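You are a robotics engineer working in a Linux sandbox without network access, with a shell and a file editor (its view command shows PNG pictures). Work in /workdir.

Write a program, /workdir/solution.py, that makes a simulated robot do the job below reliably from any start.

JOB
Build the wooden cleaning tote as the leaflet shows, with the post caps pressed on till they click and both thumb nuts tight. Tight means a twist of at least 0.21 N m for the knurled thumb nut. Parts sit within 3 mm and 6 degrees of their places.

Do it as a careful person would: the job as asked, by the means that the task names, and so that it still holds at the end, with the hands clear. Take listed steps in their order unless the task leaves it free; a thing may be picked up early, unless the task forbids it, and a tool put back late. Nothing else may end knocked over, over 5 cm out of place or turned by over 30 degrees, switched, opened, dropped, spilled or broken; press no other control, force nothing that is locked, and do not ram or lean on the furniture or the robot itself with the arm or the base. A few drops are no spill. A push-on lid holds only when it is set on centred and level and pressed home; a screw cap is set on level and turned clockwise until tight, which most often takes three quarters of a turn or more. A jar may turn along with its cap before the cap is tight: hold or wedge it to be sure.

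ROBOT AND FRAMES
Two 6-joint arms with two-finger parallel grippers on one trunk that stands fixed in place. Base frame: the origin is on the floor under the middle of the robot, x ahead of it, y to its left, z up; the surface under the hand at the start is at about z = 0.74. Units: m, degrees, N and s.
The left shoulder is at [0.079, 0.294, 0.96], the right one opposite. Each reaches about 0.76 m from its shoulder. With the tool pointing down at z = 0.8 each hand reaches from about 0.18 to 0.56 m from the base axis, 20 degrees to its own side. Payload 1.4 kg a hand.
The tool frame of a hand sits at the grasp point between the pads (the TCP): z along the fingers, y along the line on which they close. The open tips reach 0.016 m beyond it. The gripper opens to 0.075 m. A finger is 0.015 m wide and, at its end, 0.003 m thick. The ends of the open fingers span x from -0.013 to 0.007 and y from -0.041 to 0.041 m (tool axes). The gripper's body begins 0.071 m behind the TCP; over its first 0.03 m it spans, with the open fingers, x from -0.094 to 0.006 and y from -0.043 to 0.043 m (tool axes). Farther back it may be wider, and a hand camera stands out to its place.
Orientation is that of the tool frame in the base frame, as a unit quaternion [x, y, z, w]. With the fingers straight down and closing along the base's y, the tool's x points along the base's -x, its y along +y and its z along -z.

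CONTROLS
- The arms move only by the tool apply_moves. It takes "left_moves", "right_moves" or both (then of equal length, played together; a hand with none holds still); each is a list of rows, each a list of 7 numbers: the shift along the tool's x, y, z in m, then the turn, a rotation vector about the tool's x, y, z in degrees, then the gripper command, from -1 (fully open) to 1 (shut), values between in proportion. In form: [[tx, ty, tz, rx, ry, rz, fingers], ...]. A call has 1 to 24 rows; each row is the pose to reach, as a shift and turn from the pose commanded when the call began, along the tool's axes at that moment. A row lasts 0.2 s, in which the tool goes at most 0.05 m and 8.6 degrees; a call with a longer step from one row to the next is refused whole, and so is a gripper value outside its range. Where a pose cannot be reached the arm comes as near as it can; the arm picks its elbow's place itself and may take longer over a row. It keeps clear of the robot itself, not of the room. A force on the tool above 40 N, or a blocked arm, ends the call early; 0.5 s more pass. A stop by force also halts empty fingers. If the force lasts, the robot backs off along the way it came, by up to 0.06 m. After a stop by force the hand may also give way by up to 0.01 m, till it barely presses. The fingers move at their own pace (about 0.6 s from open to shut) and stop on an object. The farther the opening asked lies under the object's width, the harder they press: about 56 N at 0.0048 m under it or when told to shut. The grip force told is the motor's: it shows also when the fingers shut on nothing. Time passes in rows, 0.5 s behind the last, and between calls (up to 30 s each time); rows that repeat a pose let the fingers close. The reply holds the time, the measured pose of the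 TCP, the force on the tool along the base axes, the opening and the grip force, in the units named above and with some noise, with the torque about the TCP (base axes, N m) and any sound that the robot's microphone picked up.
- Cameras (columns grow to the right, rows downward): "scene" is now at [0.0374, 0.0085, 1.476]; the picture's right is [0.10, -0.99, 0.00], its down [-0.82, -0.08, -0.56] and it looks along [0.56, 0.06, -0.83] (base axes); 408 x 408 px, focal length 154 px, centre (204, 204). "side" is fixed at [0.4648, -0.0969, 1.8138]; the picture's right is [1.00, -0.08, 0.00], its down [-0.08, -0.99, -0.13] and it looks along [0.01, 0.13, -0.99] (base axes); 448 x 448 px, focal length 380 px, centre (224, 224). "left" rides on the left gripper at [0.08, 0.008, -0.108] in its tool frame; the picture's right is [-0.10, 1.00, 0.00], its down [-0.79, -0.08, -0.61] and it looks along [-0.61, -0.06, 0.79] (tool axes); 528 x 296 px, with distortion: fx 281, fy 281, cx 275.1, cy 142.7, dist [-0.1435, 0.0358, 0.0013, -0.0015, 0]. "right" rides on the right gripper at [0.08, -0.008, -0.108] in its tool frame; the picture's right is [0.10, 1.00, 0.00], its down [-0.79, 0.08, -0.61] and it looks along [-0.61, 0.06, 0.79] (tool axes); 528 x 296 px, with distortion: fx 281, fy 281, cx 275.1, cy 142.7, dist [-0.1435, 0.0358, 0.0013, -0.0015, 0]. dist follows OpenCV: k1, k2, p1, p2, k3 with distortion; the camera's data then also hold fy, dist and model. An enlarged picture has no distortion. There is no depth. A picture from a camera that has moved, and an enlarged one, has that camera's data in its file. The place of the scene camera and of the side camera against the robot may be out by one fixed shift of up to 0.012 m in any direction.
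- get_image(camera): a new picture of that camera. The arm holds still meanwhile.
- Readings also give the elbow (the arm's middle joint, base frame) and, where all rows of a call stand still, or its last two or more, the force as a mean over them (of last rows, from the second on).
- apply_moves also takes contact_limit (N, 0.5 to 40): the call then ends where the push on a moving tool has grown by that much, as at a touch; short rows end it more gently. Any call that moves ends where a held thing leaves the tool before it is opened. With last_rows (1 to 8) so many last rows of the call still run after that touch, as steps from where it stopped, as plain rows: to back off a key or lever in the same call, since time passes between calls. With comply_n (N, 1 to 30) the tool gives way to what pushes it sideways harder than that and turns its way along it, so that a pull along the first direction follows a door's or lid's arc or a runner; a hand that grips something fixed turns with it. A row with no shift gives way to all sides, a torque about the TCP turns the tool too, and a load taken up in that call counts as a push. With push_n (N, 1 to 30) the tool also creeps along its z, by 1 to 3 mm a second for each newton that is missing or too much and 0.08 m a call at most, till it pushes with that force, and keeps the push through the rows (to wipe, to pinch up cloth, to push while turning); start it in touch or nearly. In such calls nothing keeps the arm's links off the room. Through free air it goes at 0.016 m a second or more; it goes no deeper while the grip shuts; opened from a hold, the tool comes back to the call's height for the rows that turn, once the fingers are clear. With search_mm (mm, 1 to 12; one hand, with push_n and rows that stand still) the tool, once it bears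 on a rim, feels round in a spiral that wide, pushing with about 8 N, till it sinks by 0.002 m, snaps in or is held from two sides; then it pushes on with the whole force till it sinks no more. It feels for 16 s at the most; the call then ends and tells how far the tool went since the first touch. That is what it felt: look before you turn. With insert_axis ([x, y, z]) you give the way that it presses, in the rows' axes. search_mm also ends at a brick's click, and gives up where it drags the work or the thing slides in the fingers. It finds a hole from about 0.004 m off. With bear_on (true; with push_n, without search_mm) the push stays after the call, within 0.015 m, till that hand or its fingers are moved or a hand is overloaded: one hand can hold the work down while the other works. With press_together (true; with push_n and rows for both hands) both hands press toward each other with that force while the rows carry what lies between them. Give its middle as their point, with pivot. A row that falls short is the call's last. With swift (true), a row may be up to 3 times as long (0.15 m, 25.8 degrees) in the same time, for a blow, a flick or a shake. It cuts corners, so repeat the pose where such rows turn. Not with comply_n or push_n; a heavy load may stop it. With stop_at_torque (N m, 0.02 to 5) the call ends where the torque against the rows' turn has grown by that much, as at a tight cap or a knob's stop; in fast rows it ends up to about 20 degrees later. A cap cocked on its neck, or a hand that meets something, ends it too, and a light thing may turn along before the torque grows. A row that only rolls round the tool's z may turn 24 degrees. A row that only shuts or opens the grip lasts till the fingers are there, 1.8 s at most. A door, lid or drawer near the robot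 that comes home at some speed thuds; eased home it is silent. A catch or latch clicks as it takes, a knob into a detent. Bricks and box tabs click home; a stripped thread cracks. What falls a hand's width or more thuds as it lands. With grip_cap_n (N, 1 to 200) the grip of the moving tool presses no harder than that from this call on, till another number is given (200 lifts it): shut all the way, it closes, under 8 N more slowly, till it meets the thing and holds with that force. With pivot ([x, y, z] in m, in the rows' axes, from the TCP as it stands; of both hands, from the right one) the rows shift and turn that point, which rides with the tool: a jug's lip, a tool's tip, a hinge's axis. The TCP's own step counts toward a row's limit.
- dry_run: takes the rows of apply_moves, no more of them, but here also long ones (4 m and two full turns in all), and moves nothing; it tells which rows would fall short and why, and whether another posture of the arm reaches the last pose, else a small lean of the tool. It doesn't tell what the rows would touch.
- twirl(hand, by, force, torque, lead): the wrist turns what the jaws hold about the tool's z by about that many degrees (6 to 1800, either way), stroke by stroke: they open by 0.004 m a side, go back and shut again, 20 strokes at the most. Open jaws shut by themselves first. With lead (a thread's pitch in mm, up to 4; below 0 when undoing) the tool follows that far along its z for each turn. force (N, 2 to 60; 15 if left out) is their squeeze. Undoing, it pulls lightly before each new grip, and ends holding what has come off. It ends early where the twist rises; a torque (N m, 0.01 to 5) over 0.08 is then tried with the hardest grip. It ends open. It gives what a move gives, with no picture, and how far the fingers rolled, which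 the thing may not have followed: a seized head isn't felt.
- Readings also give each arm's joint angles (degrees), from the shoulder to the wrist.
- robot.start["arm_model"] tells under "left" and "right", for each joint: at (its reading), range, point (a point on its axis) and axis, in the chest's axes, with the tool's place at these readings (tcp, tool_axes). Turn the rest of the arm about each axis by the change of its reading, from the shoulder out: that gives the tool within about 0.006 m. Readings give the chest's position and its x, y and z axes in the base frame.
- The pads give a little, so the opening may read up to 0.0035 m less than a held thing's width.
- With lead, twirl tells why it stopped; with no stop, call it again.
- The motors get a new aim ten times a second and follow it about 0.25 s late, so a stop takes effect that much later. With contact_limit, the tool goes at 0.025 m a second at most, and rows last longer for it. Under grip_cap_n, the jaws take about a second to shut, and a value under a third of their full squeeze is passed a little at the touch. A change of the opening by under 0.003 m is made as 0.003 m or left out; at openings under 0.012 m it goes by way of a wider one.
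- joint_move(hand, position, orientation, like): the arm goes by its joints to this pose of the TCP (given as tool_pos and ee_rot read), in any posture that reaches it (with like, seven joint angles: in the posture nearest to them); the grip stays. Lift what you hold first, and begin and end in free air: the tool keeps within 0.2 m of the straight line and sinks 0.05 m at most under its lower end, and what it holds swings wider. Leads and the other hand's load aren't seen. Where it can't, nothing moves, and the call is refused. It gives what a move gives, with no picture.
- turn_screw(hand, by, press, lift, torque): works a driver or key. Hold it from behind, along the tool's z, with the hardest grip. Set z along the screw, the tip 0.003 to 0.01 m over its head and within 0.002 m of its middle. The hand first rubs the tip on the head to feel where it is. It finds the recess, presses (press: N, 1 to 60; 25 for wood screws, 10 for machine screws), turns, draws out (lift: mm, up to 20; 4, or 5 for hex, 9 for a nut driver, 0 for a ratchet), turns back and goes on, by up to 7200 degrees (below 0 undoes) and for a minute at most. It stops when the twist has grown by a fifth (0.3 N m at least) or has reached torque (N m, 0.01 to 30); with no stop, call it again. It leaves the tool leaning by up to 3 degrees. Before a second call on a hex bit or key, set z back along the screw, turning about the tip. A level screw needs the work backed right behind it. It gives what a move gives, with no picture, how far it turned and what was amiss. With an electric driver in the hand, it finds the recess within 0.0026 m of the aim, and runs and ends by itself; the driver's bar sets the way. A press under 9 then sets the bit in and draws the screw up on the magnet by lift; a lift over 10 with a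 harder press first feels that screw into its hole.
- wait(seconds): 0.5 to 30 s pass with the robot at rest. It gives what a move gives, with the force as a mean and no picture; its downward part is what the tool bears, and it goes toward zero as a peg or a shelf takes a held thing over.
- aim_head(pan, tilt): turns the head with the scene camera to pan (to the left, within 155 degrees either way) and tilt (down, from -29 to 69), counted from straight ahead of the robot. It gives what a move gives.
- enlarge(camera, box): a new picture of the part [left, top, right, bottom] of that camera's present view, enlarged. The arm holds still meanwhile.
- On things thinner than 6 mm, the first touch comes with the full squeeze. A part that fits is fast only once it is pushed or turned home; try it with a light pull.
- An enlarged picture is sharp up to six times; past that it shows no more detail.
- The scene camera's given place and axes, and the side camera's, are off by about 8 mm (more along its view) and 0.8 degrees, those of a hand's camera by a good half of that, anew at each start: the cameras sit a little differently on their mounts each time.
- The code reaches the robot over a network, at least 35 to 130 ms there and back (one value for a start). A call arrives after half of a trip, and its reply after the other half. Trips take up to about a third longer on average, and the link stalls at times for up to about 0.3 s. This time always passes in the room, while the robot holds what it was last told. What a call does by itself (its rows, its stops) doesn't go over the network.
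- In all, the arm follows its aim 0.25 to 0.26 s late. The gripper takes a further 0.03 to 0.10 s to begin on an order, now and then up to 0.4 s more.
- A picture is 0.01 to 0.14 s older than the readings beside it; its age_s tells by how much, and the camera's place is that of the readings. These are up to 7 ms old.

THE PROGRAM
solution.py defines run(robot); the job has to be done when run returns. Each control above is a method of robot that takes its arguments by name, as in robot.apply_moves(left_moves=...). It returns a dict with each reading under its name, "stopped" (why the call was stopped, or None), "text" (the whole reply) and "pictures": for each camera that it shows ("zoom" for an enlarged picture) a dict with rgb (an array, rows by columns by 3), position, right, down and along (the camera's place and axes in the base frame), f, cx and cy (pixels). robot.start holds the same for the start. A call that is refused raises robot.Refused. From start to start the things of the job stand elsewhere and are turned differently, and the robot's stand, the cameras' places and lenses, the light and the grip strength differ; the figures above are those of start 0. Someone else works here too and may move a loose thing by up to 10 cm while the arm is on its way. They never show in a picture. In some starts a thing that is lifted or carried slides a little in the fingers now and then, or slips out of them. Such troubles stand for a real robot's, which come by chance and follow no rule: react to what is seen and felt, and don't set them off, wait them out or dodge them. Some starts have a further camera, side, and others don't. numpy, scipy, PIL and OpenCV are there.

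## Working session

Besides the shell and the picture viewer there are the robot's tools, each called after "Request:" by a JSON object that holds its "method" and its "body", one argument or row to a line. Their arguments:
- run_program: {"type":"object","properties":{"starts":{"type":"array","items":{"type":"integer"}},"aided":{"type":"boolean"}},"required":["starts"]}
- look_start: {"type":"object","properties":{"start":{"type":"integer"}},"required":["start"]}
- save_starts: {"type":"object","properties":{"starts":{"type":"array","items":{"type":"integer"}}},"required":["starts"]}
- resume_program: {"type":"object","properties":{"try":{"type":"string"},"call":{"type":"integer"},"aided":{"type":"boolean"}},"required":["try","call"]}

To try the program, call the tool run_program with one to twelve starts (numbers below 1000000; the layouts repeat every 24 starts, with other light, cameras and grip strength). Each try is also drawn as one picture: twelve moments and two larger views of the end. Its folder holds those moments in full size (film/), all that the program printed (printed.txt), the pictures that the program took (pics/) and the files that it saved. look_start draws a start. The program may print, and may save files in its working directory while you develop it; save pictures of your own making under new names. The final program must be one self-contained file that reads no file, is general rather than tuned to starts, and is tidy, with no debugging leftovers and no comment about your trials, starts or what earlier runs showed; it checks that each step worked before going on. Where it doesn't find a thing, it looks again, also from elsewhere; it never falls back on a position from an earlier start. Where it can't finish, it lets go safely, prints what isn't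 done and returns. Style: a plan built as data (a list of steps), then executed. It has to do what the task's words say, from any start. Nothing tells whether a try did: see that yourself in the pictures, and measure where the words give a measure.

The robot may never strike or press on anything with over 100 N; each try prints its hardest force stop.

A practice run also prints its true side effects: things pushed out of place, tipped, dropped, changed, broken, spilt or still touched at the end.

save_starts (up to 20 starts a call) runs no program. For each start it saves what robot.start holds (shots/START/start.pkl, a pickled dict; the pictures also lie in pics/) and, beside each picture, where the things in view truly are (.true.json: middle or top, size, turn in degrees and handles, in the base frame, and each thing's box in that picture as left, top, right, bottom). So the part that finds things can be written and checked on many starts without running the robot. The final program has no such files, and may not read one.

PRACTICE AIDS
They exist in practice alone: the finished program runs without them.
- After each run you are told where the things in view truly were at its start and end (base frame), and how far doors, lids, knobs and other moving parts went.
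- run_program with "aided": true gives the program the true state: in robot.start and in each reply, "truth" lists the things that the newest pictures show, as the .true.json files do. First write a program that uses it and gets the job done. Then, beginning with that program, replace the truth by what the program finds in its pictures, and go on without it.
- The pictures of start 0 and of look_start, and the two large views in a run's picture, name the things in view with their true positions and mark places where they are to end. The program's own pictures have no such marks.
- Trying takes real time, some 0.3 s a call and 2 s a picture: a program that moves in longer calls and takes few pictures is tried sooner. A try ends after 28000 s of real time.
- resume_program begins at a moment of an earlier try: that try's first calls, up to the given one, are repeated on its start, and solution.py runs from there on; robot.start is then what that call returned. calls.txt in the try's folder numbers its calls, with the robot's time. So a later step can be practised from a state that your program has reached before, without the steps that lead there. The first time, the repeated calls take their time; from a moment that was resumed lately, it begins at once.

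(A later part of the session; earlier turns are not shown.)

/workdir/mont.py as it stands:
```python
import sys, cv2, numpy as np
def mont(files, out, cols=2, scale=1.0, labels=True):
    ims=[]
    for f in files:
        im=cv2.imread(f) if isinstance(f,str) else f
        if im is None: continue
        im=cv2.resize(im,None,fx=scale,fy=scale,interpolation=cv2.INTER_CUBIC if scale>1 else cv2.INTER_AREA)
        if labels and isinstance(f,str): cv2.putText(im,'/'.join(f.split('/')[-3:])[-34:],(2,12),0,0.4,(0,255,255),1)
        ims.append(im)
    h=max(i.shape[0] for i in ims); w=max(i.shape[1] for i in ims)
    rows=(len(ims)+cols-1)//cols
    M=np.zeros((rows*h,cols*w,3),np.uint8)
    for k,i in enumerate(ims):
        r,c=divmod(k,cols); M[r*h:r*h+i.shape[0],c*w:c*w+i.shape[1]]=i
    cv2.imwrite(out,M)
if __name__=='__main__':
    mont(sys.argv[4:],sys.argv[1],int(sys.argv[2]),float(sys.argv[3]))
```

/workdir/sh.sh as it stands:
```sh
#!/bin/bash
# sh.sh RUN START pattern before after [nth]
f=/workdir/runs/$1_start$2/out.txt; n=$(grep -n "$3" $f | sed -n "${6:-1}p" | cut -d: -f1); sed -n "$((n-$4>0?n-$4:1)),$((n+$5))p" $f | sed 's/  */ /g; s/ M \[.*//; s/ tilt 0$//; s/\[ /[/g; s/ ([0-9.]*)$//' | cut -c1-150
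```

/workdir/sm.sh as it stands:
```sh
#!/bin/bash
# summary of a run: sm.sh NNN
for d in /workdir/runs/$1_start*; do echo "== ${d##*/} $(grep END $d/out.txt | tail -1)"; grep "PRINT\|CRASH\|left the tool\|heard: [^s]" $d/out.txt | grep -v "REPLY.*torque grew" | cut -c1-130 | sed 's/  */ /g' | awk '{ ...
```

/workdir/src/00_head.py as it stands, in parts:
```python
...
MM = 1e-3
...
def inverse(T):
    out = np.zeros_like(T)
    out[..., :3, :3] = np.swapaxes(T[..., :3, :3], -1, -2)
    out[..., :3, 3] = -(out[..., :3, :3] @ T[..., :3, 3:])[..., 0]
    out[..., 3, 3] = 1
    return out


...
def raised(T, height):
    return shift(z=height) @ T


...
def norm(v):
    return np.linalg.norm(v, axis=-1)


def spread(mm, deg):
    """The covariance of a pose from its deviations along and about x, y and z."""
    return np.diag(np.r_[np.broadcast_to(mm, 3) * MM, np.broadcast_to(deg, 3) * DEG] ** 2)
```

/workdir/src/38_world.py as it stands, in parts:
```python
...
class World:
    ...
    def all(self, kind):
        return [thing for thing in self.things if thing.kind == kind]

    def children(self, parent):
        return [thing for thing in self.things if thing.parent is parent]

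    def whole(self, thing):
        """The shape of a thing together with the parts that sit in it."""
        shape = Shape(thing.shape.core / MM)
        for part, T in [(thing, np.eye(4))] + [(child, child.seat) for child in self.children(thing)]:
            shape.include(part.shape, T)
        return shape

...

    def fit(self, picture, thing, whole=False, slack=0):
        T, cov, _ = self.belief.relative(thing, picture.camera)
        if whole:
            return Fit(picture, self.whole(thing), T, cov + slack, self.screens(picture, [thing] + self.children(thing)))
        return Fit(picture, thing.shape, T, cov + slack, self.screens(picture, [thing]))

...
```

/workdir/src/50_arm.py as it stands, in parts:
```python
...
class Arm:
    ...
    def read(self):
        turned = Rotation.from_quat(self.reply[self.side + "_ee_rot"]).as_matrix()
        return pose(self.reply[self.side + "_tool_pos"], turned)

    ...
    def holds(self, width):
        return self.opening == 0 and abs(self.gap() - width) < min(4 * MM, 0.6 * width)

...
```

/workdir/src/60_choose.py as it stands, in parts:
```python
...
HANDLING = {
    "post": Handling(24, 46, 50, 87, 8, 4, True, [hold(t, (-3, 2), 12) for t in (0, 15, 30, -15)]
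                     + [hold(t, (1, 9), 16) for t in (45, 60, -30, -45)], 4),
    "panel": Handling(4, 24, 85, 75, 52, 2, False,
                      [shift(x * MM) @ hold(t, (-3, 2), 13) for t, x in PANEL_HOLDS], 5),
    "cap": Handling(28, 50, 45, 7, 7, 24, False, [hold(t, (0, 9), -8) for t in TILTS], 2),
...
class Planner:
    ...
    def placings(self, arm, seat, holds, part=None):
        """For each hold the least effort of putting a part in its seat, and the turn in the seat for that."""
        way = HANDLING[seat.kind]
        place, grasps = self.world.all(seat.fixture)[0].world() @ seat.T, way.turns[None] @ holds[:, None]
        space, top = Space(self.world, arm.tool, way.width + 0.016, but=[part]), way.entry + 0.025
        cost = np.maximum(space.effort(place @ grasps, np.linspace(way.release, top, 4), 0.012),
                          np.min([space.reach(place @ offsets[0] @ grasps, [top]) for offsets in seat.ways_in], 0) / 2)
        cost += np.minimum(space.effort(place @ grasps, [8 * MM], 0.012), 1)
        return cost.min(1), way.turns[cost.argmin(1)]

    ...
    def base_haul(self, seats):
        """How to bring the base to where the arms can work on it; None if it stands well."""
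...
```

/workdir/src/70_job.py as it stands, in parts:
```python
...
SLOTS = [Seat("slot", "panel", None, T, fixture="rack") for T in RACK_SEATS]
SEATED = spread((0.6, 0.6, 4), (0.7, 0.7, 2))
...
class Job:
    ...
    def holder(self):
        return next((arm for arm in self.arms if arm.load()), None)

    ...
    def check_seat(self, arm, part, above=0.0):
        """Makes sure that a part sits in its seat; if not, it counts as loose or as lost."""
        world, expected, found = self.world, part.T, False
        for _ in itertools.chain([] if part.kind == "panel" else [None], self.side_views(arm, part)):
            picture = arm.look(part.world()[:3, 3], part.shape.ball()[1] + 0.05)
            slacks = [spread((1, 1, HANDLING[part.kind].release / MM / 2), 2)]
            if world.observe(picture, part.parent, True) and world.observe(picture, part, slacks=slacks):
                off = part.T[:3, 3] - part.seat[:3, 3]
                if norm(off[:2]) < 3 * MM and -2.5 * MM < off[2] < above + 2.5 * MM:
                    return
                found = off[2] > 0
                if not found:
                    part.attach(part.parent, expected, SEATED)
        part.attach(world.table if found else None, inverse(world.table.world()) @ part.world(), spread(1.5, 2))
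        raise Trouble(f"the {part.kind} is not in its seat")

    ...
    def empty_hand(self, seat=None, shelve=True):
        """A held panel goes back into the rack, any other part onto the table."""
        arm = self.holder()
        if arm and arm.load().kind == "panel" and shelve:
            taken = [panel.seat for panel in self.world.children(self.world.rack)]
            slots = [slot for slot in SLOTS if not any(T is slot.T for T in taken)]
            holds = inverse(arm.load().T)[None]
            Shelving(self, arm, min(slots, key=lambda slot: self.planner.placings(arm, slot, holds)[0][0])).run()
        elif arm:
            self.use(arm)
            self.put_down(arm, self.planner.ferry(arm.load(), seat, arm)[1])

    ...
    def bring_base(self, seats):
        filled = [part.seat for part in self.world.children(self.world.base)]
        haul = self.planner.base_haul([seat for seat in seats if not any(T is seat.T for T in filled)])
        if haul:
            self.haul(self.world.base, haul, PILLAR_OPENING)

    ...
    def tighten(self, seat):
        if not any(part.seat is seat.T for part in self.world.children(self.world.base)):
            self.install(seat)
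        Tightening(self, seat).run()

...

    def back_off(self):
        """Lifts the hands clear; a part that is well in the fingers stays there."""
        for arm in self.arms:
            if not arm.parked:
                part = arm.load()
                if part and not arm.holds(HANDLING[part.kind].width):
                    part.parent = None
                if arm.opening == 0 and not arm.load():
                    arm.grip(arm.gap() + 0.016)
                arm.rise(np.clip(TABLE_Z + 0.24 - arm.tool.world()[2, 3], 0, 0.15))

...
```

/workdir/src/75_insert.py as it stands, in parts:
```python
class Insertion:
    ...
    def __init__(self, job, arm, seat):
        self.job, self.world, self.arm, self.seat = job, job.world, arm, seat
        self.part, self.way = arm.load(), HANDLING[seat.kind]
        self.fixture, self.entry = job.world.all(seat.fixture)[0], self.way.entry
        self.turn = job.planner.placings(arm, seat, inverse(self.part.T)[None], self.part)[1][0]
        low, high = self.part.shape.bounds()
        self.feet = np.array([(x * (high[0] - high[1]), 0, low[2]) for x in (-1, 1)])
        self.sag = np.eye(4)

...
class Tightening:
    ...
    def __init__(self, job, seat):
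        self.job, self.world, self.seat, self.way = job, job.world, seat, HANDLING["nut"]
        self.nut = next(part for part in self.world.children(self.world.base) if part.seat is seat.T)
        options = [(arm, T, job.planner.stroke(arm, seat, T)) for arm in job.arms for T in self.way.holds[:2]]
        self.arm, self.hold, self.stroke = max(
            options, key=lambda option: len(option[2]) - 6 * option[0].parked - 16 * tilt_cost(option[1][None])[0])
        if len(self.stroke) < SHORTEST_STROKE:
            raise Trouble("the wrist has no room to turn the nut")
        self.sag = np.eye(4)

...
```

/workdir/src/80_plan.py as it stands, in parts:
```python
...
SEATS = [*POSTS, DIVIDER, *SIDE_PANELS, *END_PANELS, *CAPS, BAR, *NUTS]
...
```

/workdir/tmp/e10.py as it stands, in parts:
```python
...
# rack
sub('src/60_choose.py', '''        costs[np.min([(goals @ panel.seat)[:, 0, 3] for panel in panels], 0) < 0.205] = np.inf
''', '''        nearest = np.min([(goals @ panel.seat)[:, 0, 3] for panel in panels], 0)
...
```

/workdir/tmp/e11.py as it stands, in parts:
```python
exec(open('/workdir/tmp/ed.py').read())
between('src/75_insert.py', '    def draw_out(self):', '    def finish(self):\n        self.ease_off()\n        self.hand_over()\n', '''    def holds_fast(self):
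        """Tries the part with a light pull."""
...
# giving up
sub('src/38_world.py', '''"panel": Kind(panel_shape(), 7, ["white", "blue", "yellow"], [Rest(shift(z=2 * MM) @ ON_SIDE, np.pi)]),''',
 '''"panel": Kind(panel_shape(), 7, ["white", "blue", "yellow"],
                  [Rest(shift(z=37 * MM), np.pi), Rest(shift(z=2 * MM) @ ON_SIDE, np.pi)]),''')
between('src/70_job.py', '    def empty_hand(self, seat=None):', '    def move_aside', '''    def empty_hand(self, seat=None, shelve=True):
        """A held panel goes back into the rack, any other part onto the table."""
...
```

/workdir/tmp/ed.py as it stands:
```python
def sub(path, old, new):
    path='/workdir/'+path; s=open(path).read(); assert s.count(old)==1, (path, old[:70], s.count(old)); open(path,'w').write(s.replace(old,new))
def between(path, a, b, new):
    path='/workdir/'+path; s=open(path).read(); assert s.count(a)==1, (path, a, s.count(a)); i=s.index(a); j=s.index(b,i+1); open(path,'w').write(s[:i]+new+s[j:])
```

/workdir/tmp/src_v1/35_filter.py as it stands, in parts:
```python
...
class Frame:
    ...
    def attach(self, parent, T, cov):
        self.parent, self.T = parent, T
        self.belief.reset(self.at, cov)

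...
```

```bash
cd /workdir && cat > tmp/e12.py <<'E'
exec(open('/workdir/tmp/ed.py').read())
sub('src/38_world.py', '''    def whole(self, thing):''', '''    def fixture(self, seat):
        return self.all(seat.fixture)[0]

    def occupant(self, seat):
        return next((part for part in self.children(self.fixture(seat)) if part.seat is seat.T), None)

    def whole(self, thing):''')
sub('src/38_world.py', '''    def fit(self, picture, thing, whole=False, slack=0):''', '''    def unseat(self, part):
        """Notes that a part is loose where it is."""
        part.attach(self.table, inverse(self.table.world()) @ part.world(), spread((1.5, 1.5, 2.5), 2))

    def fit(self, picture, thing, whole=False, slack=0):''')
sub('src/60_choose.py', 'self.world.all(seat.fixture)[0].world() @ seat.T', 'self.world.fixture(seat).world() @ seat.T')
sub('src/75_insert.py', 'job.world.all(seat.fixture)[0], self.way.entry', 'job.world.fixture(seat), self.way.entry')
sub('src/75_insert.py', 'next(part for part in self.world.children(self.world.base) if part.seat is seat.T)', 'self.world.occupant(seat)')
sub('src/70_job.py', '''        part.attach(world.table if found else None, inverse(world.table.world()) @ part.world(), spread(1.5, 2))
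''', '''        world.unseat(part)
        part.parent = part.parent if found else None
''')
sub('src/70_job.py', '''            taken = [panel.seat for panel in self.world.children(self.world.rack)]
            slots = [slot for slot in SLOTS if not any(T is slot.T for T in taken)]
''', '''            slots = [slot for slot in SLOTS if not self.world.occupant(slot)]
''')
sub('src/70_job.py', '''        filled = [part.seat for part in self.world.children(self.world.base)]
        haul = self.planner.base_haul([seat for seat in seats if not any(T is seat.T for T in filled)])
''', '''        haul = self.planner.base_haul([seat for seat in seats if not self.world.occupant(seat)])
''')
sub('src/70_job.py', '''        arm = self.holder()
        if arm and (self.tries >= 2''', '''        arm = self.holder()
        if self.world.occupant(seat):
            return self.check_seat(min(self.arms, key=lambda arm: arm.parked), self.world.occupant(seat))
        if arm and (self.tries >= 2''')
sub('src/70_job.py', '''        if not any(part.seat is seat.T for part in self.world.children(self.world.base)):
''', '''        if not self.world.occupant(seat):
''')
sub('src/70_job.py', '''    def back_off(self):
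''', '''    def lose(self, part):
        """A part that has left the fingers right over a slot or a seat is looked for there first."""
        world, place = self.world, part.world()[:2, 3]
        part.parent = None
        for seat in SLOTS + SEATS:
            over = norm((world.fixture(seat).world() @ seat.T)[:2, 3] - place) < 5 * MM
            if over and seat.kind == part.kind and not world.occupant(seat):
                part.seat = seat.T
                part.attach(world.fixture(seat), raised(seat.T, 5 * MM * (seat.kind in ("cap", "nut"))), SEATED)
                if seat.kind == "cap":
                    world.unseat(part)

    def back_off(self):
''')
sub('src/70_job.py', '''                if part and not arm.holds(HANDLING[part.kind].width):
                    part.parent = None
''', '''                if part and not arm.holds(HANDLING[part.kind].width):
                    self.lose(part)
''')
E
python3 tmp/e12.py && ./build.sh tmp/hooks.py && ls runs/022_start2 | grep -v "^o0\|^k0" && cat runs/022_start2/printed.txt && ls runs/022_start2/film
```

```text
built 2451
calls.txt
film
film.png
out.txt
pics
printed.txt
solution.py
00_0s.png
01_74s.png
02_119s.png
03_170s.png
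04_238s.png
05_335s.png
06_523s.png
07_727s.png
08_942s.png
09_1102s.png
10_1290s.png
11_1461s.png
```

Request:
{"method": "run_program", "body": {
  "starts": [12,13,14,15,16,17],
  "aided": false
}}

```text
start 12: the program ran to its end; ended at 186 s after 91 calls; force stops 0; side effects: none; picture: runs/023_start12/film.png
truly, at the start (base frame, m): tote base middle [0.64, 0.067, 0.834], turned -178.0 degrees; grooved post middle [0.421, 0.058, 0.78], turned -137.0 degrees; grooved post middle [0.371, -0.123, 0.78], turned 112.0 degrees; grooved post middle [0.447, -0.237, 0.78], turned 111.0 degrees; grooved post middle [0.288, -0.123, 0.78], turned 74.0 degrees; tote panel middle [0.364, 0.32, 0.783], turned -84.0 degrees; tote panel middle [0.432, 0.327, 0.783], turned -84.0 degrees; tote panel middle [0.466, 0.331, 0.783], turned -84.0 degrees; tote panel middle [0.567, 0.341, 0.783], turned -84.0 degrees; tote panel middle [0.398, 0.324, 0.783], turned -84.0 degrees; tote panel middle [0.533, 0.337, 0.783], turned -84.0 degrees; tote panel middle [0.499, 0.334, 0.783], turned -84.0 degrees; handle bar middle [0.407, 0.154, 0.747], turned 99.0 degrees; post cap middle [0.451, -0.055, 0.751], turned -151.0 degrees; post cap middle [0.533, -0.203, 0.751], turned -92.0 degrees; post cap middle [0.287, -0.283, 0.751], turned -13.0 degrees
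truly, at the end (base frame, m): tote base middle [0.64, 0.067, 0.834], turned -178.0 degrees; grooved post middle [0.421, 0.058, 0.78], turned -137.0 degrees; grooved post middle [0.371, -0.123, 0.78], turned 112.0 degrees; grooved post middle [0.447, -0.237, 0.78], turned 111.0 degrees; grooved post middle [0.288, -0.123, 0.78], turned 74.0 degrees; tote panel middle [0.324, 0.319, 0.783], turned -85.0 degrees; tote panel middle [0.394, 0.325, 0.783], turned -85.0 degrees; tote panel middle [0.428, 0.328, 0.783], turned -85.0 degrees; tote panel middle [0.529, 0.339, 0.783], turned -85.0 degrees; tote panel middle [0.36, 0.322, 0.783], turned -85.0 degrees; tote panel middle [0.496, 0.335, 0.783], turned -85.0 degrees; tote panel middle [0.462, 0.332, 0.783], turned -84.0 degrees; handle bar middle [0.407, 0.154, 0.747], turned 99.0 degrees; post cap middle [0.451, -0.055, 0.751], turned -151.0 degrees; post cap middle [0.533, -0.203, 0.751], turned -92.0 degrees; post cap middle [0.287, -0.283, 0.751], turned -13.0 degrees

start 13: the program ran to its end; ended at 1075 s after 711 calls; force stops 0; side effects: none; picture: runs/023_start13/film.png
truly, at the start (base frame, m): tote base middle [0.324, 0.115, 0.834], turned -92.0 degrees; grooved post middle [0.295, -0.147, 0.78], turned 55.0 degrees; grooved post middle [0.341, -0.268, 0.78], turned 140.0 degrees; grooved post middle [0.207, -0.225, 0.78], turned -89.0 degrees; grooved post middle [0.414, -0.36, 0.78], turned -147.0 degrees; tote panel middle [0.28, 0.428, 0.783], turned -93.0 degrees; tote panel middle [0.348, 0.425, 0.783], turned -93.0 degrees; tote panel middle [0.382, 0.423, 0.783], turned -93.0 degrees; tote panel middle [0.484, 0.418, 0.783], turned -93.0 degrees; tote panel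 middle [0.314, 0.427, 0.783], turned -93.0 degrees; tote panel middle [0.45, 0.42, 0.783], turned -93.0 degrees; tote panel middle [0.416, 0.422, 0.783], turned -93.0 degrees; handle bar middle [0.238, 0.324, 0.747], turned 94.0 degrees; post cap middle [0.353, -0.077, 0.751], turned -117.0 degrees; post cap middle [0.295, -0.09, 0.751], turned -148.0 degrees; post cap middle [0.355, -0.19, 0.751], turned 65.0 degrees
truly, at the end (base frame, m): tote base middle [0.324, 0.115, 0.834], turned -92.0 degrees; grooved post middle [0.376, 0.003, 0.79], turned 88.0 degrees; grooved post middle [0.266, 0.007, 0.79], turned 178.0 degrees; grooved post middle [0.383, 0.223, 0.79], turned -90.0 degrees; grooved post middle [0.273, 0.226, 0.79], turned -94.0 degrees; tote panel middle [0.271, 0.172, 0.792], turned 88.0 degrees; tote panel middle [0.381, 0.168, 0.792], turned -92.0 degrees; tote panel middle [0.268, 0.062, 0.792], turned 88.0 degrees; tote panel middle [0.378, 0.058, 0.792], turned 88.0 degrees; tote panel middle [0.321, 0.006, 0.792], turned 178.0 degrees; tote panel middle [0.328, 0.224, 0.792], turned 178.0 degrees; tote panel middle [0.324, 0.115, 0.792], turned 178.0 degrees; handle bar middle [0.324, 0.115, 0.912], turned 88.0 degrees; post cap middle [0.383, 0.223, 0.841], turned 121.0 degrees; post cap middle [0.376, 0.003, 0.841], turned 77.0 degrees; post cap middle [0.266, 0.006, 0.841], turned -103.0 degrees

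start 14: the program ran to its end; ended at 1843 s after 890 calls; force stops 0; side effects: wc rack tipped; picture: runs/023_start14/film.png
truly, at the start (base frame, m): tote base middle [0.485, 0.099, 0.834], turned -93.0 degrees; grooved post middle [0.418, -0.233, 0.78], turned -162.0 degrees; grooved post middle [0.408, -0.083, 0.78], turned 146.0 degrees; grooved post middle [0.419, -0.144, 0.78], turned -102.0 degrees; grooved post middle [0.493, -0.23, 0.78], turned -80.0 degrees; tote panel middle [0.388, 0.337, 0.783], turned -75.0 degrees; tote panel middle [0.454, 0.355, 0.783], turned -75.0 degrees; tote panel middle [0.487, 0.363, 0.783], turned -75.0 degrees; tote panel middle [0.585, 0.39, 0.783], turned -75.0 degrees; tote panel middle [0.421, 0.346, 0.783], turned -75.0 degrees; tote panel middle [0.552, 0.381, 0.783], turned -75.0 degrees; tote panel middle [0.52, 0.372, 0.783], turned -75.0 degrees; handle bar middle [0.289, 0.025, 0.747], turned 140.0 degrees; post cap middle [0.545, -0.127, 0.751], turned -96.0 degrees; post cap middle [0.486, -0.071, 0.751], turned 68.0 degrees; post cap middle [0.257, -0.093, 0.751], turned 4.0 degrees
truly, at the end (base frame, m): tote base middle [0.34, 0.105, 0.834], turned -93.0 degrees; grooved post middle [0.401, 0.213, 0.79], turned 178.0 degrees; grooved post middle [0.39, -0.007, 0.79], turned 87.0 degrees; grooved post middle [0.28, -0.002, 0.79], turned -94.0 degrees; grooved post middle [0.29, 0.217, 0.79], turned -93.0 degrees; tote panel middle [0.393, 0.047, 0.792], turned -93.0 degrees; tote panel middle [0.415, 0.377, 0.747], turned 15.0 degrees; tote panel middle [0.417, 0.411, 0.742], turned 1.0 degrees; tote panel middle [0.628, 0.336, 0.742], turned -5.0 degrees; tote panel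 middle [0.3, 0.393, 0.742], turned -7.0 degrees; tote panel middle [0.513, 0.408, 0.742], turned 1.0 degrees; tote panel middle [0.34, 0.105, 0.792], turned -3.0 degrees; handle bar middle [0.324, -0.218, 0.747], turned -178.0 degrees; post cap middle [0.545, -0.127, 0.751], turned -96.0 degrees; post cap middle [0.486, -0.071, 0.751], turned 68.0 degrees; post cap middle [0.244, -0.113, 0.751], turned 6.0 degrees

start 15: the program ran to its end; ended at 1182 s after 833 calls; force stops 0; side effects: none; picture: runs/023_start15/film.png
truly, at the start (base frame, m): tote base middle [0.479, 0.062, 0.834], turned -157.0 degrees; grooved post middle [0.464, -0.316, 0.78], turned -54.0 degrees; grooved post middle [0.466, -0.091, 0.78], turned -89.0 degrees; grooved post middle [0.298, -0.272, 0.78], turned 93.0 degrees; grooved post middle [0.37, -0.121, 0.78], turned 16.0 degrees; tote panel middle [0.216, 0.309, 0.783], turned -108.0 degrees; tote panel middle [0.281, 0.288, 0.783], turned -108.0 degrees; tote panel middle [0.313, 0.277, 0.783], turned -108.0 degrees; tote panel middle [0.411, 0.246, 0.783], turned -108.0 degrees; tote panel middle [0.249, 0.298, 0.783], turned -108.0 degrees; tote panel middle [0.378, 0.256, 0.783], turned -108.0 degrees; tote panel middle [0.346, 0.267, 0.783], turned -108.0 degrees; handle bar middle [0.267, 0.047, 0.747], turned 1.0 degrees; post cap middle [0.411, -0.216, 0.751], turned -99.0 degrees; post cap middle [0.503, -0.379, 0.751], turned -143.0 degrees; post cap middle [0.209, -0.202, 0.751], turned -124.0 degrees
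truly, at the end (base frame, m): tote base middle [0.34, 0.007, 0.834], turned -97.0 degrees; grooved post middle [0.382, -0.109, 0.79], turned -4.0 degrees; grooved post middle [0.407, 0.11, 0.79], turned -96.0 degrees; grooved post middle [0.272, -0.096, 0.79], turned 83.0 degrees; grooved post middle [0.298, 0.122, 0.79], turned -97.0 degrees; tote panel middle [0.388, -0.054, 0.792], turned 83.0 degrees; tote panel middle [0.279, -0.041, 0.792], turned 83.0 degrees; tote panel middle [0.292, 0.068, 0.792], turned 83.0 degrees; tote panel middle [0.401, 0.056, 0.792], turned -96.0 degrees; tote panel middle [0.328, -0.103, 0.792], turned 173.0 degrees; tote panel middle [0.352, 0.116, 0.792], turned 173.0 degrees; tote panel middle [0.341, 0.007, 0.792], turned 173.0 degrees; handle bar middle [0.377, 0.396, 0.747], turned 61.0 degrees; post cap middle [0.411, -0.216, 0.751], turned -99.0 degrees; post cap middle [0.503, -0.379, 0.751], turned -143.0 degrees; post cap middle [0.209, -0.202, 0.751], turned -124.0 degrees

start 16: the program ran to its end; ended at 1896 s after 1174 calls; force stops 0; side effects: none; picture: runs/023_start16/film.png
truly, at the start (base frame, m): tote base middle [0.499, 0.042, 0.834], turned -92.0 degrees; grooved post middle [0.317, -0.246, 0.78], turned 115.0 degrees; grooved post middle [0.645, 0.118, 0.78], turned 12.0 degrees; grooved post middle [0.37, -0.226, 0.78], turned -76.0 degrees; grooved post middle [0.432, -0.271, 0.78], turned -100.0 degrees; tote panel middle [0.448, 0.286, 0.783], turned -98.0 degrees; tote panel middle [0.515, 0.276, 0.783], turned -98.0 degrees; tote panel middle [0.549, 0.271, 0.783], turned -98.0 degrees; tote panel middle [0.65, 0.257, 0.783], turned -98.0 degrees; tote panel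 middle [0.482, 0.281, 0.783], turned -98.0 degrees; tote panel middle [0.616, 0.262, 0.783], turned -98.0 degrees; tote panel middle [0.583, 0.266, 0.783], turned -98.0 degrees; handle bar middle [0.317, 0.184, 0.747], turned 4.0 degrees; post cap middle [0.46, -0.345, 0.751], turned 85.0 degrees; post cap middle [0.526, -0.251, 0.751], turned -170.0 degrees; post cap middle [0.561, -0.324, 0.751], turned -47.0 degrees
truly, at the end (base frame, m): tote base middle [0.364, 0.055, 0.834], turned -94.0 degrees; grooved post middle [0.302, -0.051, 0.79], turned 175.0 degrees; grooved post middle [0.427, 0.16, 0.79], turned 86.0 degrees; grooved post middle [0.411, -0.059, 0.79], turned -94.0 degrees; grooved post middle [0.318, 0.168, 0.79], turned -94.0 degrees; tote panel middle [0.313, 0.113, 0.792], turned 86.0 degrees; tote panel middle [0.423, 0.106, 0.792], turned 86.0 degrees; tote panel middle [0.306, 0.004, 0.792], turned 86.0 degrees; tote panel middle [0.415, -0.004, 0.792], turned 86.0 degrees; tote panel middle [0.356, -0.055, 0.792], turned 176.0 degrees; tote panel middle [0.372, 0.164, 0.792], turned 176.0 degrees; tote panel middle [0.365, 0.054, 0.792], turned 176.0 degrees; handle bar middle [0.364, 0.055, 0.912], turned 86.0 degrees; post cap middle [0.317, 0.168, 0.841], turned 113.0 degrees; post cap middle [0.301, -0.051, 0.841], turned 53.0 degrees; post cap middle [0.427, 0.16, 0.841], turned 60.0 degrees

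start 17: the program ran to its end; ended at 1554 s after 819 calls; force stops 0; side effects: wc rack tipped; picture: runs/023_start17/film.png
truly, at the start (base frame, m): tote base middle [0.472, 0.1, 0.834], turned 87.0 degrees; grooved post middle [0.631, 0.08, 0.78], turned -101.0 degrees; grooved post middle [0.439, -0.283, 0.78], turned -54.0 degrees; grooved post middle [0.478, -0.11, 0.78], turned -6.0 degrees; grooved post middle [0.354, -0.408, 0.78], turned 105.0 degrees; tote panel middle [0.37, 0.3, 0.783], turned -73.0 degrees; tote panel middle [0.435, 0.32, 0.783], turned -73.0 degrees; tote panel middle [0.468, 0.33, 0.783], turned -73.0 degrees; tote panel middle [0.565, 0.36, 0.783], turned -73.0 degrees; tote panel middle [0.403, 0.31, 0.783], turned -73.0 degrees; tote panel middle [0.533, 0.35, 0.783], turned -73.0 degrees; tote panel middle [0.5, 0.34, 0.783], turned -73.0 degrees; handle bar middle [0.312, 0.071, 0.747], turned 42.0 degrees; post cap middle [0.353, -0.314, 0.751], turned 160.0 degrees; post cap middle [0.449, -0.182, 0.751], turned -17.0 degrees; post cap middle [0.378, -0.139, 0.751], turned 120.0 degrees
truly, at the end (base frame, m): tote base middle [0.338, 0.053, 0.834], turned 87.0 degrees; grooved post middle [0.399, 0.159, 0.79], turned 176.0 degrees; grooved post middle [0.387, -0.06, 0.79], turned -96.0 degrees; grooved post middle [0.277, -0.054, 0.79], turned -92.0 degrees; grooved post middle [0.289, 0.166, 0.79], turned -93.0 degrees; tote panel middle [0.262, 0.552, 0.777], turned 92.0 degrees; tote panel middle [0.43, 0.352, 0.747], turned 13.0 degrees; tote panel middle [0.456, 0.33, 0.742], turned 0.0 degrees; tote panel middle [0.578, 0.345, 0.742], turned -11.0 degrees; tote panel middle [0.404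, 0.321, 0.751], turned 14.0 degrees; tote panel middle [0.559, 0.332, 0.747], turned -3.0 degrees; tote panel middle [0.338, 0.053, 0.792], turned -3.0 degrees; handle bar middle [0.347, 0.426, 0.747], turned 92.0 degrees; post cap middle [0.353, -0.314, 0.751], turned 160.0 degrees; post cap middle [0.449, -0.182, 0.751], turned -17.0 degrees; post cap middle [0.378, -0.139, 0.751], turned 120.0 degrees
```

```bash
cd /workdir && ./sm.sh 023 9
```

```text
== 023_start12 [  91  186] END real 258 cpu 84
[ 77 133] PRINT set the base within reach: there is no way to move the base
[ 91 186] PRINT Not done: set the base within reach; put in the corner post 1; put in the corner post 2; put in the corner post 
== 023_start13 [ 711 1075] END real 1038 cpu 181
[ 122 203] PRINT put in the corner post 3: the post cannot be made out in the fingers
[ 553 824] PRINT put in the post cap 3: the cap cannot be made out in the fingers
[ 698 1030] PRINT screw on the thumb nut 1: no arm can move a nut to a free spot
[ 711 1075] PRINT Not done: screw on the thumb nut 1; screw on the thumb nut 2; put the rack back; take the hands clear
== 023_start14 [ 890 1843] END real 1690 cpu 511
[ 383 592] PRINT put in the white side panel 1: something holds the hand back
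[ 385 599] REPLY apply_moves None ['heard: thud']
[ 386 599] PRINT put in the white side panel 1: the rack cannot be made out
[ 469 775] PRINT put in the white side panel 2: no white side panel 2 is to be seen
[ 890 1843] PRINT Not done: put in the white side panel 2; put in the white side panel 3; put in the white side panel 4; put in th
== 023_start15 [ 833 1182] END real 1074 cpu 159
[ 52 113] PRINT set the base within reach: the bar cannot be made out
[ 56 122] PRINT set the base within reach: the bar stands otherwise than was thought
[ 210 346] PRINT put in the corner post 2: no post can be brought to its place
[ 738 1078] PRINT put in the post cap 2: the arm is at the end of its reach
[ 833 1182] PRINT Not done: put in the post cap 2; put in the post cap 3; put in the post cap 4; put in the handle bar; screw on t
== 023_start16 [1174 1896] END real 1893 cpu 211
[ 110 206] REPLY apply_moves stopped in row 22 (right hand): the held thing left the tool; the commanded pose is now the measured
[ 110 206] PRINT set the base within reach: the arm was stopped in row 22 (right hand): the held thing left the tool; the command
[ 385 599] PRINT put in the white side panel 1: the panel is not white
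[ 449 688] PRINT put in the white side panel 2: something holds the hand back
[ 475 740] PRINT put in the white side panel 2: the panel does not go in
[1174 1896] PRINT The tote is built.
== 023_start17 [ 819 1554] END real 1622 cpu 363
[ 418 602] PRINT put in the white side panel 1: the panel does not go in
[ 421 610] PRINT put in the white side panel 1: the rack cannot be made out
[ 460 676] PRINT put in the white side panel 1: the panel does not go in
[ 463 683] PRINT put in the white side panel 1: the rack cannot be made out
[ 509 804] PRINT put in the white side panel 1: a place is out of reach
[ 775 1452] PRINT put away the held part: a place is out of reach
[ 819 1554] PRINT Not done: put in the white side panel 1; put in the white side panel 2; put in the white side panel 3; put in th
```

```bash
cd /workdir && ./sh.sh 023 14 "PRINT put in the white side panel 1: something" 52 16 | cut -c1-130
```

```text
[346 539] .1 [3.1 -24.7 91.1 -5.4 -63.3 90.6] lag [1.4 -1.6 -0.9] F [-1.3 0.2 -0.1]
[347 540] .1 [3.6 -25.2 90.3 -4.9 -63.6 89.9] lag [1.6 -1.8 -0. ] F [-6. 5.7 -1.8]
[347 540] settle True [-0.6 0.6 -0.7 -0.6 0.6 -1.1]
[348 543] .12 [2.8 17.8 80.1 -5.7 -20.7 79.3] lag [0.9 1.6 3.2] F [3. -2.2 0.2]
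[349 544] .1 [4.1 18.9 81.7 -4.5 -19.7 81.7] lag [0.8 1.4 3.7] F [0.9 -1.8 -0.2]
[349 544] settle True [-0.2 -0.4 -1.3 -0.3 -0.4 -1.3]
[350 549] .24 [0.8 -2.1 83.8 0.8 -2.4 84. ] lag [-0.6 1.6 -0.8] F [0.8 0.4 -0.3]
[351 550] .1 [0.2 -1. 83.9 0.2 -0.8 84.1] lag [-0.5 1.9 -1.5] F [1.2 -0.3 -0.1]
[351 550] settle True [0.1 -1. 0.9 0.1 -0.8 1.1]
[352 550] see panel None
[352 550] see#155 base True s0.77 e1600 su0 tier0/1 wood d [-0.7 -0.1 0.1 -0.1 -0. 0.1] 
[353 551] .1 [0.5 -1.5 81.8 0.5 -1.2 82.2] lag [-0.7 2.6 -3.2] F [1.2 -0.8 0.9]
[354 552] .1 [0.7 -0.6 80.7 0.7 -0.3 81.3] lag [-0.9 2.8 -4.4] F [3.6 -3.8 1.9]
[355 553] .1 [0.1 0.1 79.4 0.1 0.4 79.6] lag [-0.8 2.5 -4.4] F [-1. 0.4 0.2]
[355 553] settle True [0.1 0.1 0.4 0.1 0.4 0.6]
[356 554] .4 [0.1 0. 72.7 0.1 0.3 72.7] lag [-1. 2.7 -5.6] F [0. -0.2 1.8]
[357 555] .4 [0.5 0.7 64.2 0.5 0.5 64.4] lag [-1.5 2.4 -4. ] F [-0.8 1.4 -0.1]
[357 555] lower panel True 64.3
[358 557] .4 [0.7 0.9 47.7 0.7 0.7 47.6] lag [-2. 2.5 -4.8] F [-0.6 -0.3 0.6]
[359 558] .4 [1. 0.4 42.9 1. 0.1 42.9] lag [-2.4 3.1 -8.3] F [0.4 -0.7 3.6]
[359 558] lower panel True 42.9
[360 559] .1 [0.5 1.3 42.9 0.5 0.8 42.7] lag [-1.9 2.4 -5.5] F [-4.2 2. 0.9]
[361 560] grip 19.5
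[362 562] route room 23 mid 40 40 via [-20 0 99 61 8 19 -19 2 91 70 15 20]
[363 565] swing l p[321. 188. 989.] q[-23. 0. 101. 71. 11. 53.]
[364 565] see#156 base True s0.77 e1558 su1 tier0/1 wood d [0.2 1.4 -0.1 0.2 0.1 -0.1] 
[364 565] see#157 panel True s0.91 e144 su0 tier0/1 yellow d [0.3 0. -0.5 -0. 0.2 -0.3] 
[364 565] check_seat panel [-0. 0.3 -0.5]
[364 565] STEP put in the white side panel 1 real 561 cpu 99
[364 565] carry 0.4 left
[364 565] route room 40 mid 37 24 via [-16 2 110 62 8 57 -10 4 119 54 4 64]
[365 568] swing l p[315. 325. 858.] q[-4. 6. 128. 48. -1. 75.]
[366 568] see#158 rack True s0.60 e1254 su1 tier0/3 None d [-0.8 0.4 -0.5 0.1 0.2 0. ] 
[366 568] see#159 base True s0.51 e57 su1 tier0/3 wood d [-0.7 -0.1 0.2 0. 0. -0. ] 
[367 568] see#160 panel True s0.77 e355 su6 tier1/2 white d [-0.3 -2.1 -0.7 4. -0. 0.1] 
[368 571] settle True [0.2 1.8 0.6]
[370 574] settle True [0.6 -0.1 0.5]
[371 575] grip 3.6
[372 575] see#161 rack True s0.51 e760 su1 tier0/1 None d [0.5 0.2 -0.5 -0.1 -0.1 -0. ] 
[372 575] see#162 panel True s0.71 e169 su1 tier0/2 white d [0.7 -0.1 -0. -0.1 -0.2 0.1] 
[374 578] see#163 panel True s0.75 e232 su4 tier1/2 white d [0.1 -0.2 -1.1 -0.4 0.2 -0.2] 
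[374 578] route room 40 mid 33 15 via [-8 5 114 64 -7 59 -35 34 59 48 2 80]
[376 585] .25 [13.5 6.7 108.3 13.5 6. 108. ] lag [-4.1 0.4 -8.6] F [-2.7 1.3 -2.5]
[376 585] swing l p[401. 42. 931.] q[-42. 42. 59. 79. -2. 54.]
[377 585] see#164 base True s0.70 e696 su1 tier0/3 brown d [-0.4 0.7 0.5 -0. 0.1 -0.1] 
[378 585] see#165 panel True s0.70 e183 su4 tier0/2 white d [-0.3 -0.1 1.6 -0.1 0.2 0.1] 
[378 585] see#166 base True s0.71 e836 su1 tier0/3 brown d [0.1 0.2 -0.1 -0.1 -0.1 0. ] 
[379 588] .4 [11.5 1.8 100.4 11.5 1.6 99.7] lag [-0.5 -1.8 -9.1] F [-4.3 4.5 0.4]
[380 589] .1 [10.6 2.2 99.7 10.6 2.5 99.1] lag [-1.9 -4. -15.2] F [1.6 -0.8 2.6]
[381 590] .1 [9.2 1.5 95.8 9.2 1.4 94.8] lag [-3.1 -7.2 -17.5] F [-8. 8. 1.7]
[382 591] .1 [8.5 -0.9 93.5 8.5 -1. 92. ] lag [-2.2 -10.5 -18.3] F [-0.4 1.5 3.1]
[383 592] .4 [6. 0.6 94.8 6. 0.7 92.5] lag [-1.3 -1.9 -1.1] F [-4.5 3.9 -3.1]
[383 592] PRINT put in the white side panel 1: something holds the hand back
[384 594] recover missing []
[384 594] route room 7 mid 40 37 via [-52 15 62 67 -1 63 -33 1 85 79 3 66]
[385 599] REPLY apply_moves None ['heard: thud']
[385 599] .24 [5.7 3.9 97. 5.7 3.5 98.7] lag [-3.7 3.8 -2.4] F [0.8 -1.3 0.2]
[385 599] swing l p[316. 322. 909.] q[-4. 0. 120. 59. -0. 74.]
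[386 599] see#167 panel True s0.75 e208 su11 tier0/2 white d [0.1 0.4 0. 0.2 -0.1 0.1] 
[386 599] see#168 rack False s0.11 e-626 su3 tier0/3 None d [0.6 3.4 2.9 0.5 -0.1 -0. ] 
[386 599] PRINT put in the white side panel 1: the rack cannot be made out
[387 602] route room 40 mid 40 40 via [26 -3 108 74 0 48 55 -3 108 74 0 24]
[389 609] swing l p[79. 514. 981.] q[85. -3. 107. 77. -1. 3.]
[397 609] see#169 base True s0.79 e3403 su8 tier0/1 wood d [0.7 -1.7 0.8 -0.1 0.1 -0.1] 
[397 609] see#170 leaflet True s0.90 e424 su3 tier2/3 None d [4.7 -94.1 1.6 0.4 0.3 -0.5] 
[397 609] see#171 bar True s0.44 e85 su3 tier1/3 brown d [-11. 6.4 -0. 0. -0. 0.4] 
[397 609] see#172 nut True s0.83 e99 su12 tier0/1 yellow d [2.2 -3.8 0.3 -0. -0.1 -0. ] 
[397 609] see#173 nut True s0.87 e106 su0 tier0/1 yellow d [0. -0.1 -0. 0. 0.1 0. ] 
[397 609] see#174 cap False s0.02 e-73 su0 tier0/3 brown d [0. 0. 0. -0. 0. 0.] 
```

```bash
cd /workdir && ./sh.sh 023 17 "PRINT put in the white side panel 1: the panel does not" 66 16 | grep -v "^[^ ]* [^ ]* \.1 " | cut -c1-130
```

```text
[369 526] grip 19.6
[370 528] route room 29 mid 40 40 via [-24 9 79 76 6 -16 -33 14 84 68 14 16]
[371 533] swing l p[322. 127. 990.] q[-32. 6. 95. 73. 8. 39.]
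[372 533] see#141 base True s0.78 e1810 su2 tier0/1 wood d [-1.2 2. -0.9 0.3 0.1 -0.2] 
[372 533] see#142 panel True s0.93 e150 su1 tier0/1 yellow d [0.4 0.1 -0.2 -0.1 0.3 -0.3] 
[372 533] check_seat panel [-0.1 0.4 -0.2]
[372 533] STEP put in the white side panel 1 real 540 cpu 93
[372 533] carry 1.8 left
[372 533] route room 40 mid 39 24 via [-23 5 106 59 12 51 -13 5 116 51 13 62]
[373 536] swing l p[337. 288. 858.] q[-1. 7. 126. 49. 11. 72.]
[374 536] see#143 rack True s0.63 e1269 su2 tier0/3 None d [0.7 -1. -0.4 -0.1 -0.2 0.2] 
[374 536] see#144 base True s0.70 e281 su2 tier0/3 wood d [-1.4 -0.4 -0.5 -0.2 0.1 0.2] 
[374 536] see bar None
[375 536] see#146 panel True s0.88 e430 su6 tier1/2 white d [3.6 -1.4 -0.8 3.7 -0.4 0.1] 
[377 539] settle True [-0.1 0. 1.2]
[379 543] settle True [-0.4 -0.1 -0.6]
[380 544] grip 3.5
[381 544] see#147 rack True s0.56 e1098 su3 tier0/1 None d [1.4 -0.3 -0.5 0.1 -0.1 -0.1] 
[381 544] see#148 panel True s0.89 e203 su0 tier0/1 white d [-0. -0.1 0. 0. 0.1 0.1] 
[383 547] see#149 panel True s0.87 e276 su7 tier1/2 white d [0.2 -0.3 -0.8 -0.6 0.7 -0. ] 
[383 547] route room 40 mid 40 15 via [-18 3 98 48 12 45 -46 20 76 45 15 60]
[384 552] .23 [11. 0.3 109.5 11. -1.2 108. ] lag [0.4 -3.1 -9.3] F [-1.5 0.2 -1.8]
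[384 552] swing l p[395. -11. 929.] q[-42. 40. 61. 74. 9. 52.]
[385 552] see#150 base True s0.64 e569 su6 tier0/3 brown d [-1. 4.1 1.2 0.1 -0. 0.2] 
[386 552] see#151 panel True s0.78 e106 su7 tier1/2 white d [-2.3 0.2 -3.6 0.2 3.2 0.3] 
[386 552] see#152 base True s0.66 e651 su0 tier0/3 brown d [-0.1 -0. 0.1 -0. 0.1 0. ] 
[387 556] .7 [16.4 4.9 98.1 16.4 5. 98.6] lag [-3.2 2.7 -6.8] F [6.5 -6.1 2.4]
[391 559] settle False [0.2 -1.4 0.7 -0.1 -1.4 0.9]
[392 561] .4 [1. 2.5 78.2 1. 3.4 78.1] lag [-2.3 1.3 5.1] F [1.6 -1.9 0.5]
[394 562] settle True [0.9 0.7 -1.1 0.6 0.7 -1.5]
[395 562] see panel None
[395 562] see#154 base True s0.64 e869 su0 tier0/3 wood d [0.6 -0.2 0. -0. -0.2 -0.1] 
[400 567] settle True [-0.1 0.5 0.3 0.1 0.5 0.5]
[401 568] .4 [0.3 0.6 73.6 0.3 0.7 74.1] lag [-2.6 -0.2 -0.2] F [0.4 0.2 -0.1]
[402 570] .4 [0.3 1.5 73.1 0.3 1.7 73.6] lag [-3.4 -0.1 -5.2] F [-0.2 0.5 1.5]
[403 573] .16 [1.3 2.4 72.7 1.3 2.1 73.8] lag [-3.9 0.4 -5.4] F [5.2 -3.6 4.2]
[404 577] .16 [2. 3. 72.3 2. 2.6 73.6] lag [-4.4 1. -5. ] F [-0.8 0.5 2.1]
[405 581] .16 [3.2 2.7 71.5 3.2 2.4 73. ] lag [-4.2 2.1 -4.5] F [-1.8 1.9 3.7]
[405 581] lower panel False 72.2
[406 582] .4 [1.7 1.7 82.2 1.7 1.5 83.2] lag [-3.6 1. 3.8] F [2.6 -2.1 -1. ]
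[407 582] see#155 panel True s0.88 e75 su7 tier1/2 None d [-1.1 0.2 1.2 0.5 0. -0.3] 
[407 582] see#156 base True s0.64 e871 su0 tier0/3 wood d [0.2 0.3 0.6 0.1 -0. 0. ] 
[413 588] settle False [-0.7 0.4 -1.5 -0.7 0.4 -1.8]
[414 589] .4 [0.2 -0.1 74.9 0.2 -0. 74.8] lag [-5.1 0.1 -2.6] F [0.1 0.7 0.5]
[415 593] .16 [-0.1 0.5 73.5 -0.1 0.2 73.7] lag [-5.4 -0.3 -3.7] F [3.9 -2. 3.1]
[416 597] .16 [0.7 0.5 72.9 0.7 0. 73.8] lag [-5.3 0.1 -4.5] F [2.4 -0.7 2.9]
[417 601] .16 [-0.2 1.7 72.8 -0.2 1.8 73.5] lag [-6.3 -0.6 -4.5] F [3.3 -2.5 5.1]
[417 601] lower panel False 73.1
[418 602] .4 [0.6 -0.7 82.9 0.6 -0.9 83.1] lag [-4.3 0.2 4. ] F [-1. 2.1 -1. ]
[418 602] PRINT put in the white side panel 1: the panel does not go in
[419 604] recover missing []
[419 604] route room 4 mid 40 37 via [-34 40 52 62 18 68 -20 15 72 56 14 43]
[420 610] .21 [-2.2 -0.6 95.5 -2.2 0.1 94.9] lag [1.5 -1. 0.1] F [3.6 -0.6 0.5]
[420 610] swing l p[331. 287. 908.] q[1. 0. 120. 60. 15. 73.]
[421 610] see#157 panel True s0.60 e123 su5 tier0/2 white d [3.1 0.1 2. -0. -4. 0.4] 
[421 610] see#158 rack False s0.06 e-520 su1 tier0/3 None d [-0.9 1.5 0.9 0.2 0.1 0. ] 
[421 610] PRINT put in the white side panel 1: the rack cannot be made out
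[422 613] recover missing []
[422 613] route room 40 mid 40 15 via [-9 20 68 66 18 77 -47 38 56 52 8 74]
[424 620] .26 [16.4 0.9 107.1 16.4 0.2 107.6] lag [-0.1 2.2 -7.1] F [1. -2.3 1.5]
[424 620] swing l p[398. -16. 928.] q[-41. 43. 56. 77. 10. 52.]
[425 620] see#159 base True s0.67 e616 su1 tier0/3 brown d [-0.7 2.1 1.3 0.1 0. 0.1] 
[426 620] see#160 panel True s0.71 e87 su4 tier1/2 white d [1.5 -0.1 -1.9 -0.2 -1. -0.3] 
[426 620] see#161 base True s0.69 e662 su0 tier0/3 brown d [0. -0.2 0. -0. 0.1 -0. ] 
[427 622] .3 [13.9 -2.4 89.5 13.9 -2.4 89.1] lag [2. 0.2 1.6] F [-5.3 4.5 -1.5]
```

```bash
cd /workdir && python3 mont.py tmp/m.jpg 3 0.62 runs/023_start14/o0{158,161,163,164,165,168}.jpg runs/023_start17/o0{143,147,149,150,151,158}.jpg
```

```text
(no output)
```

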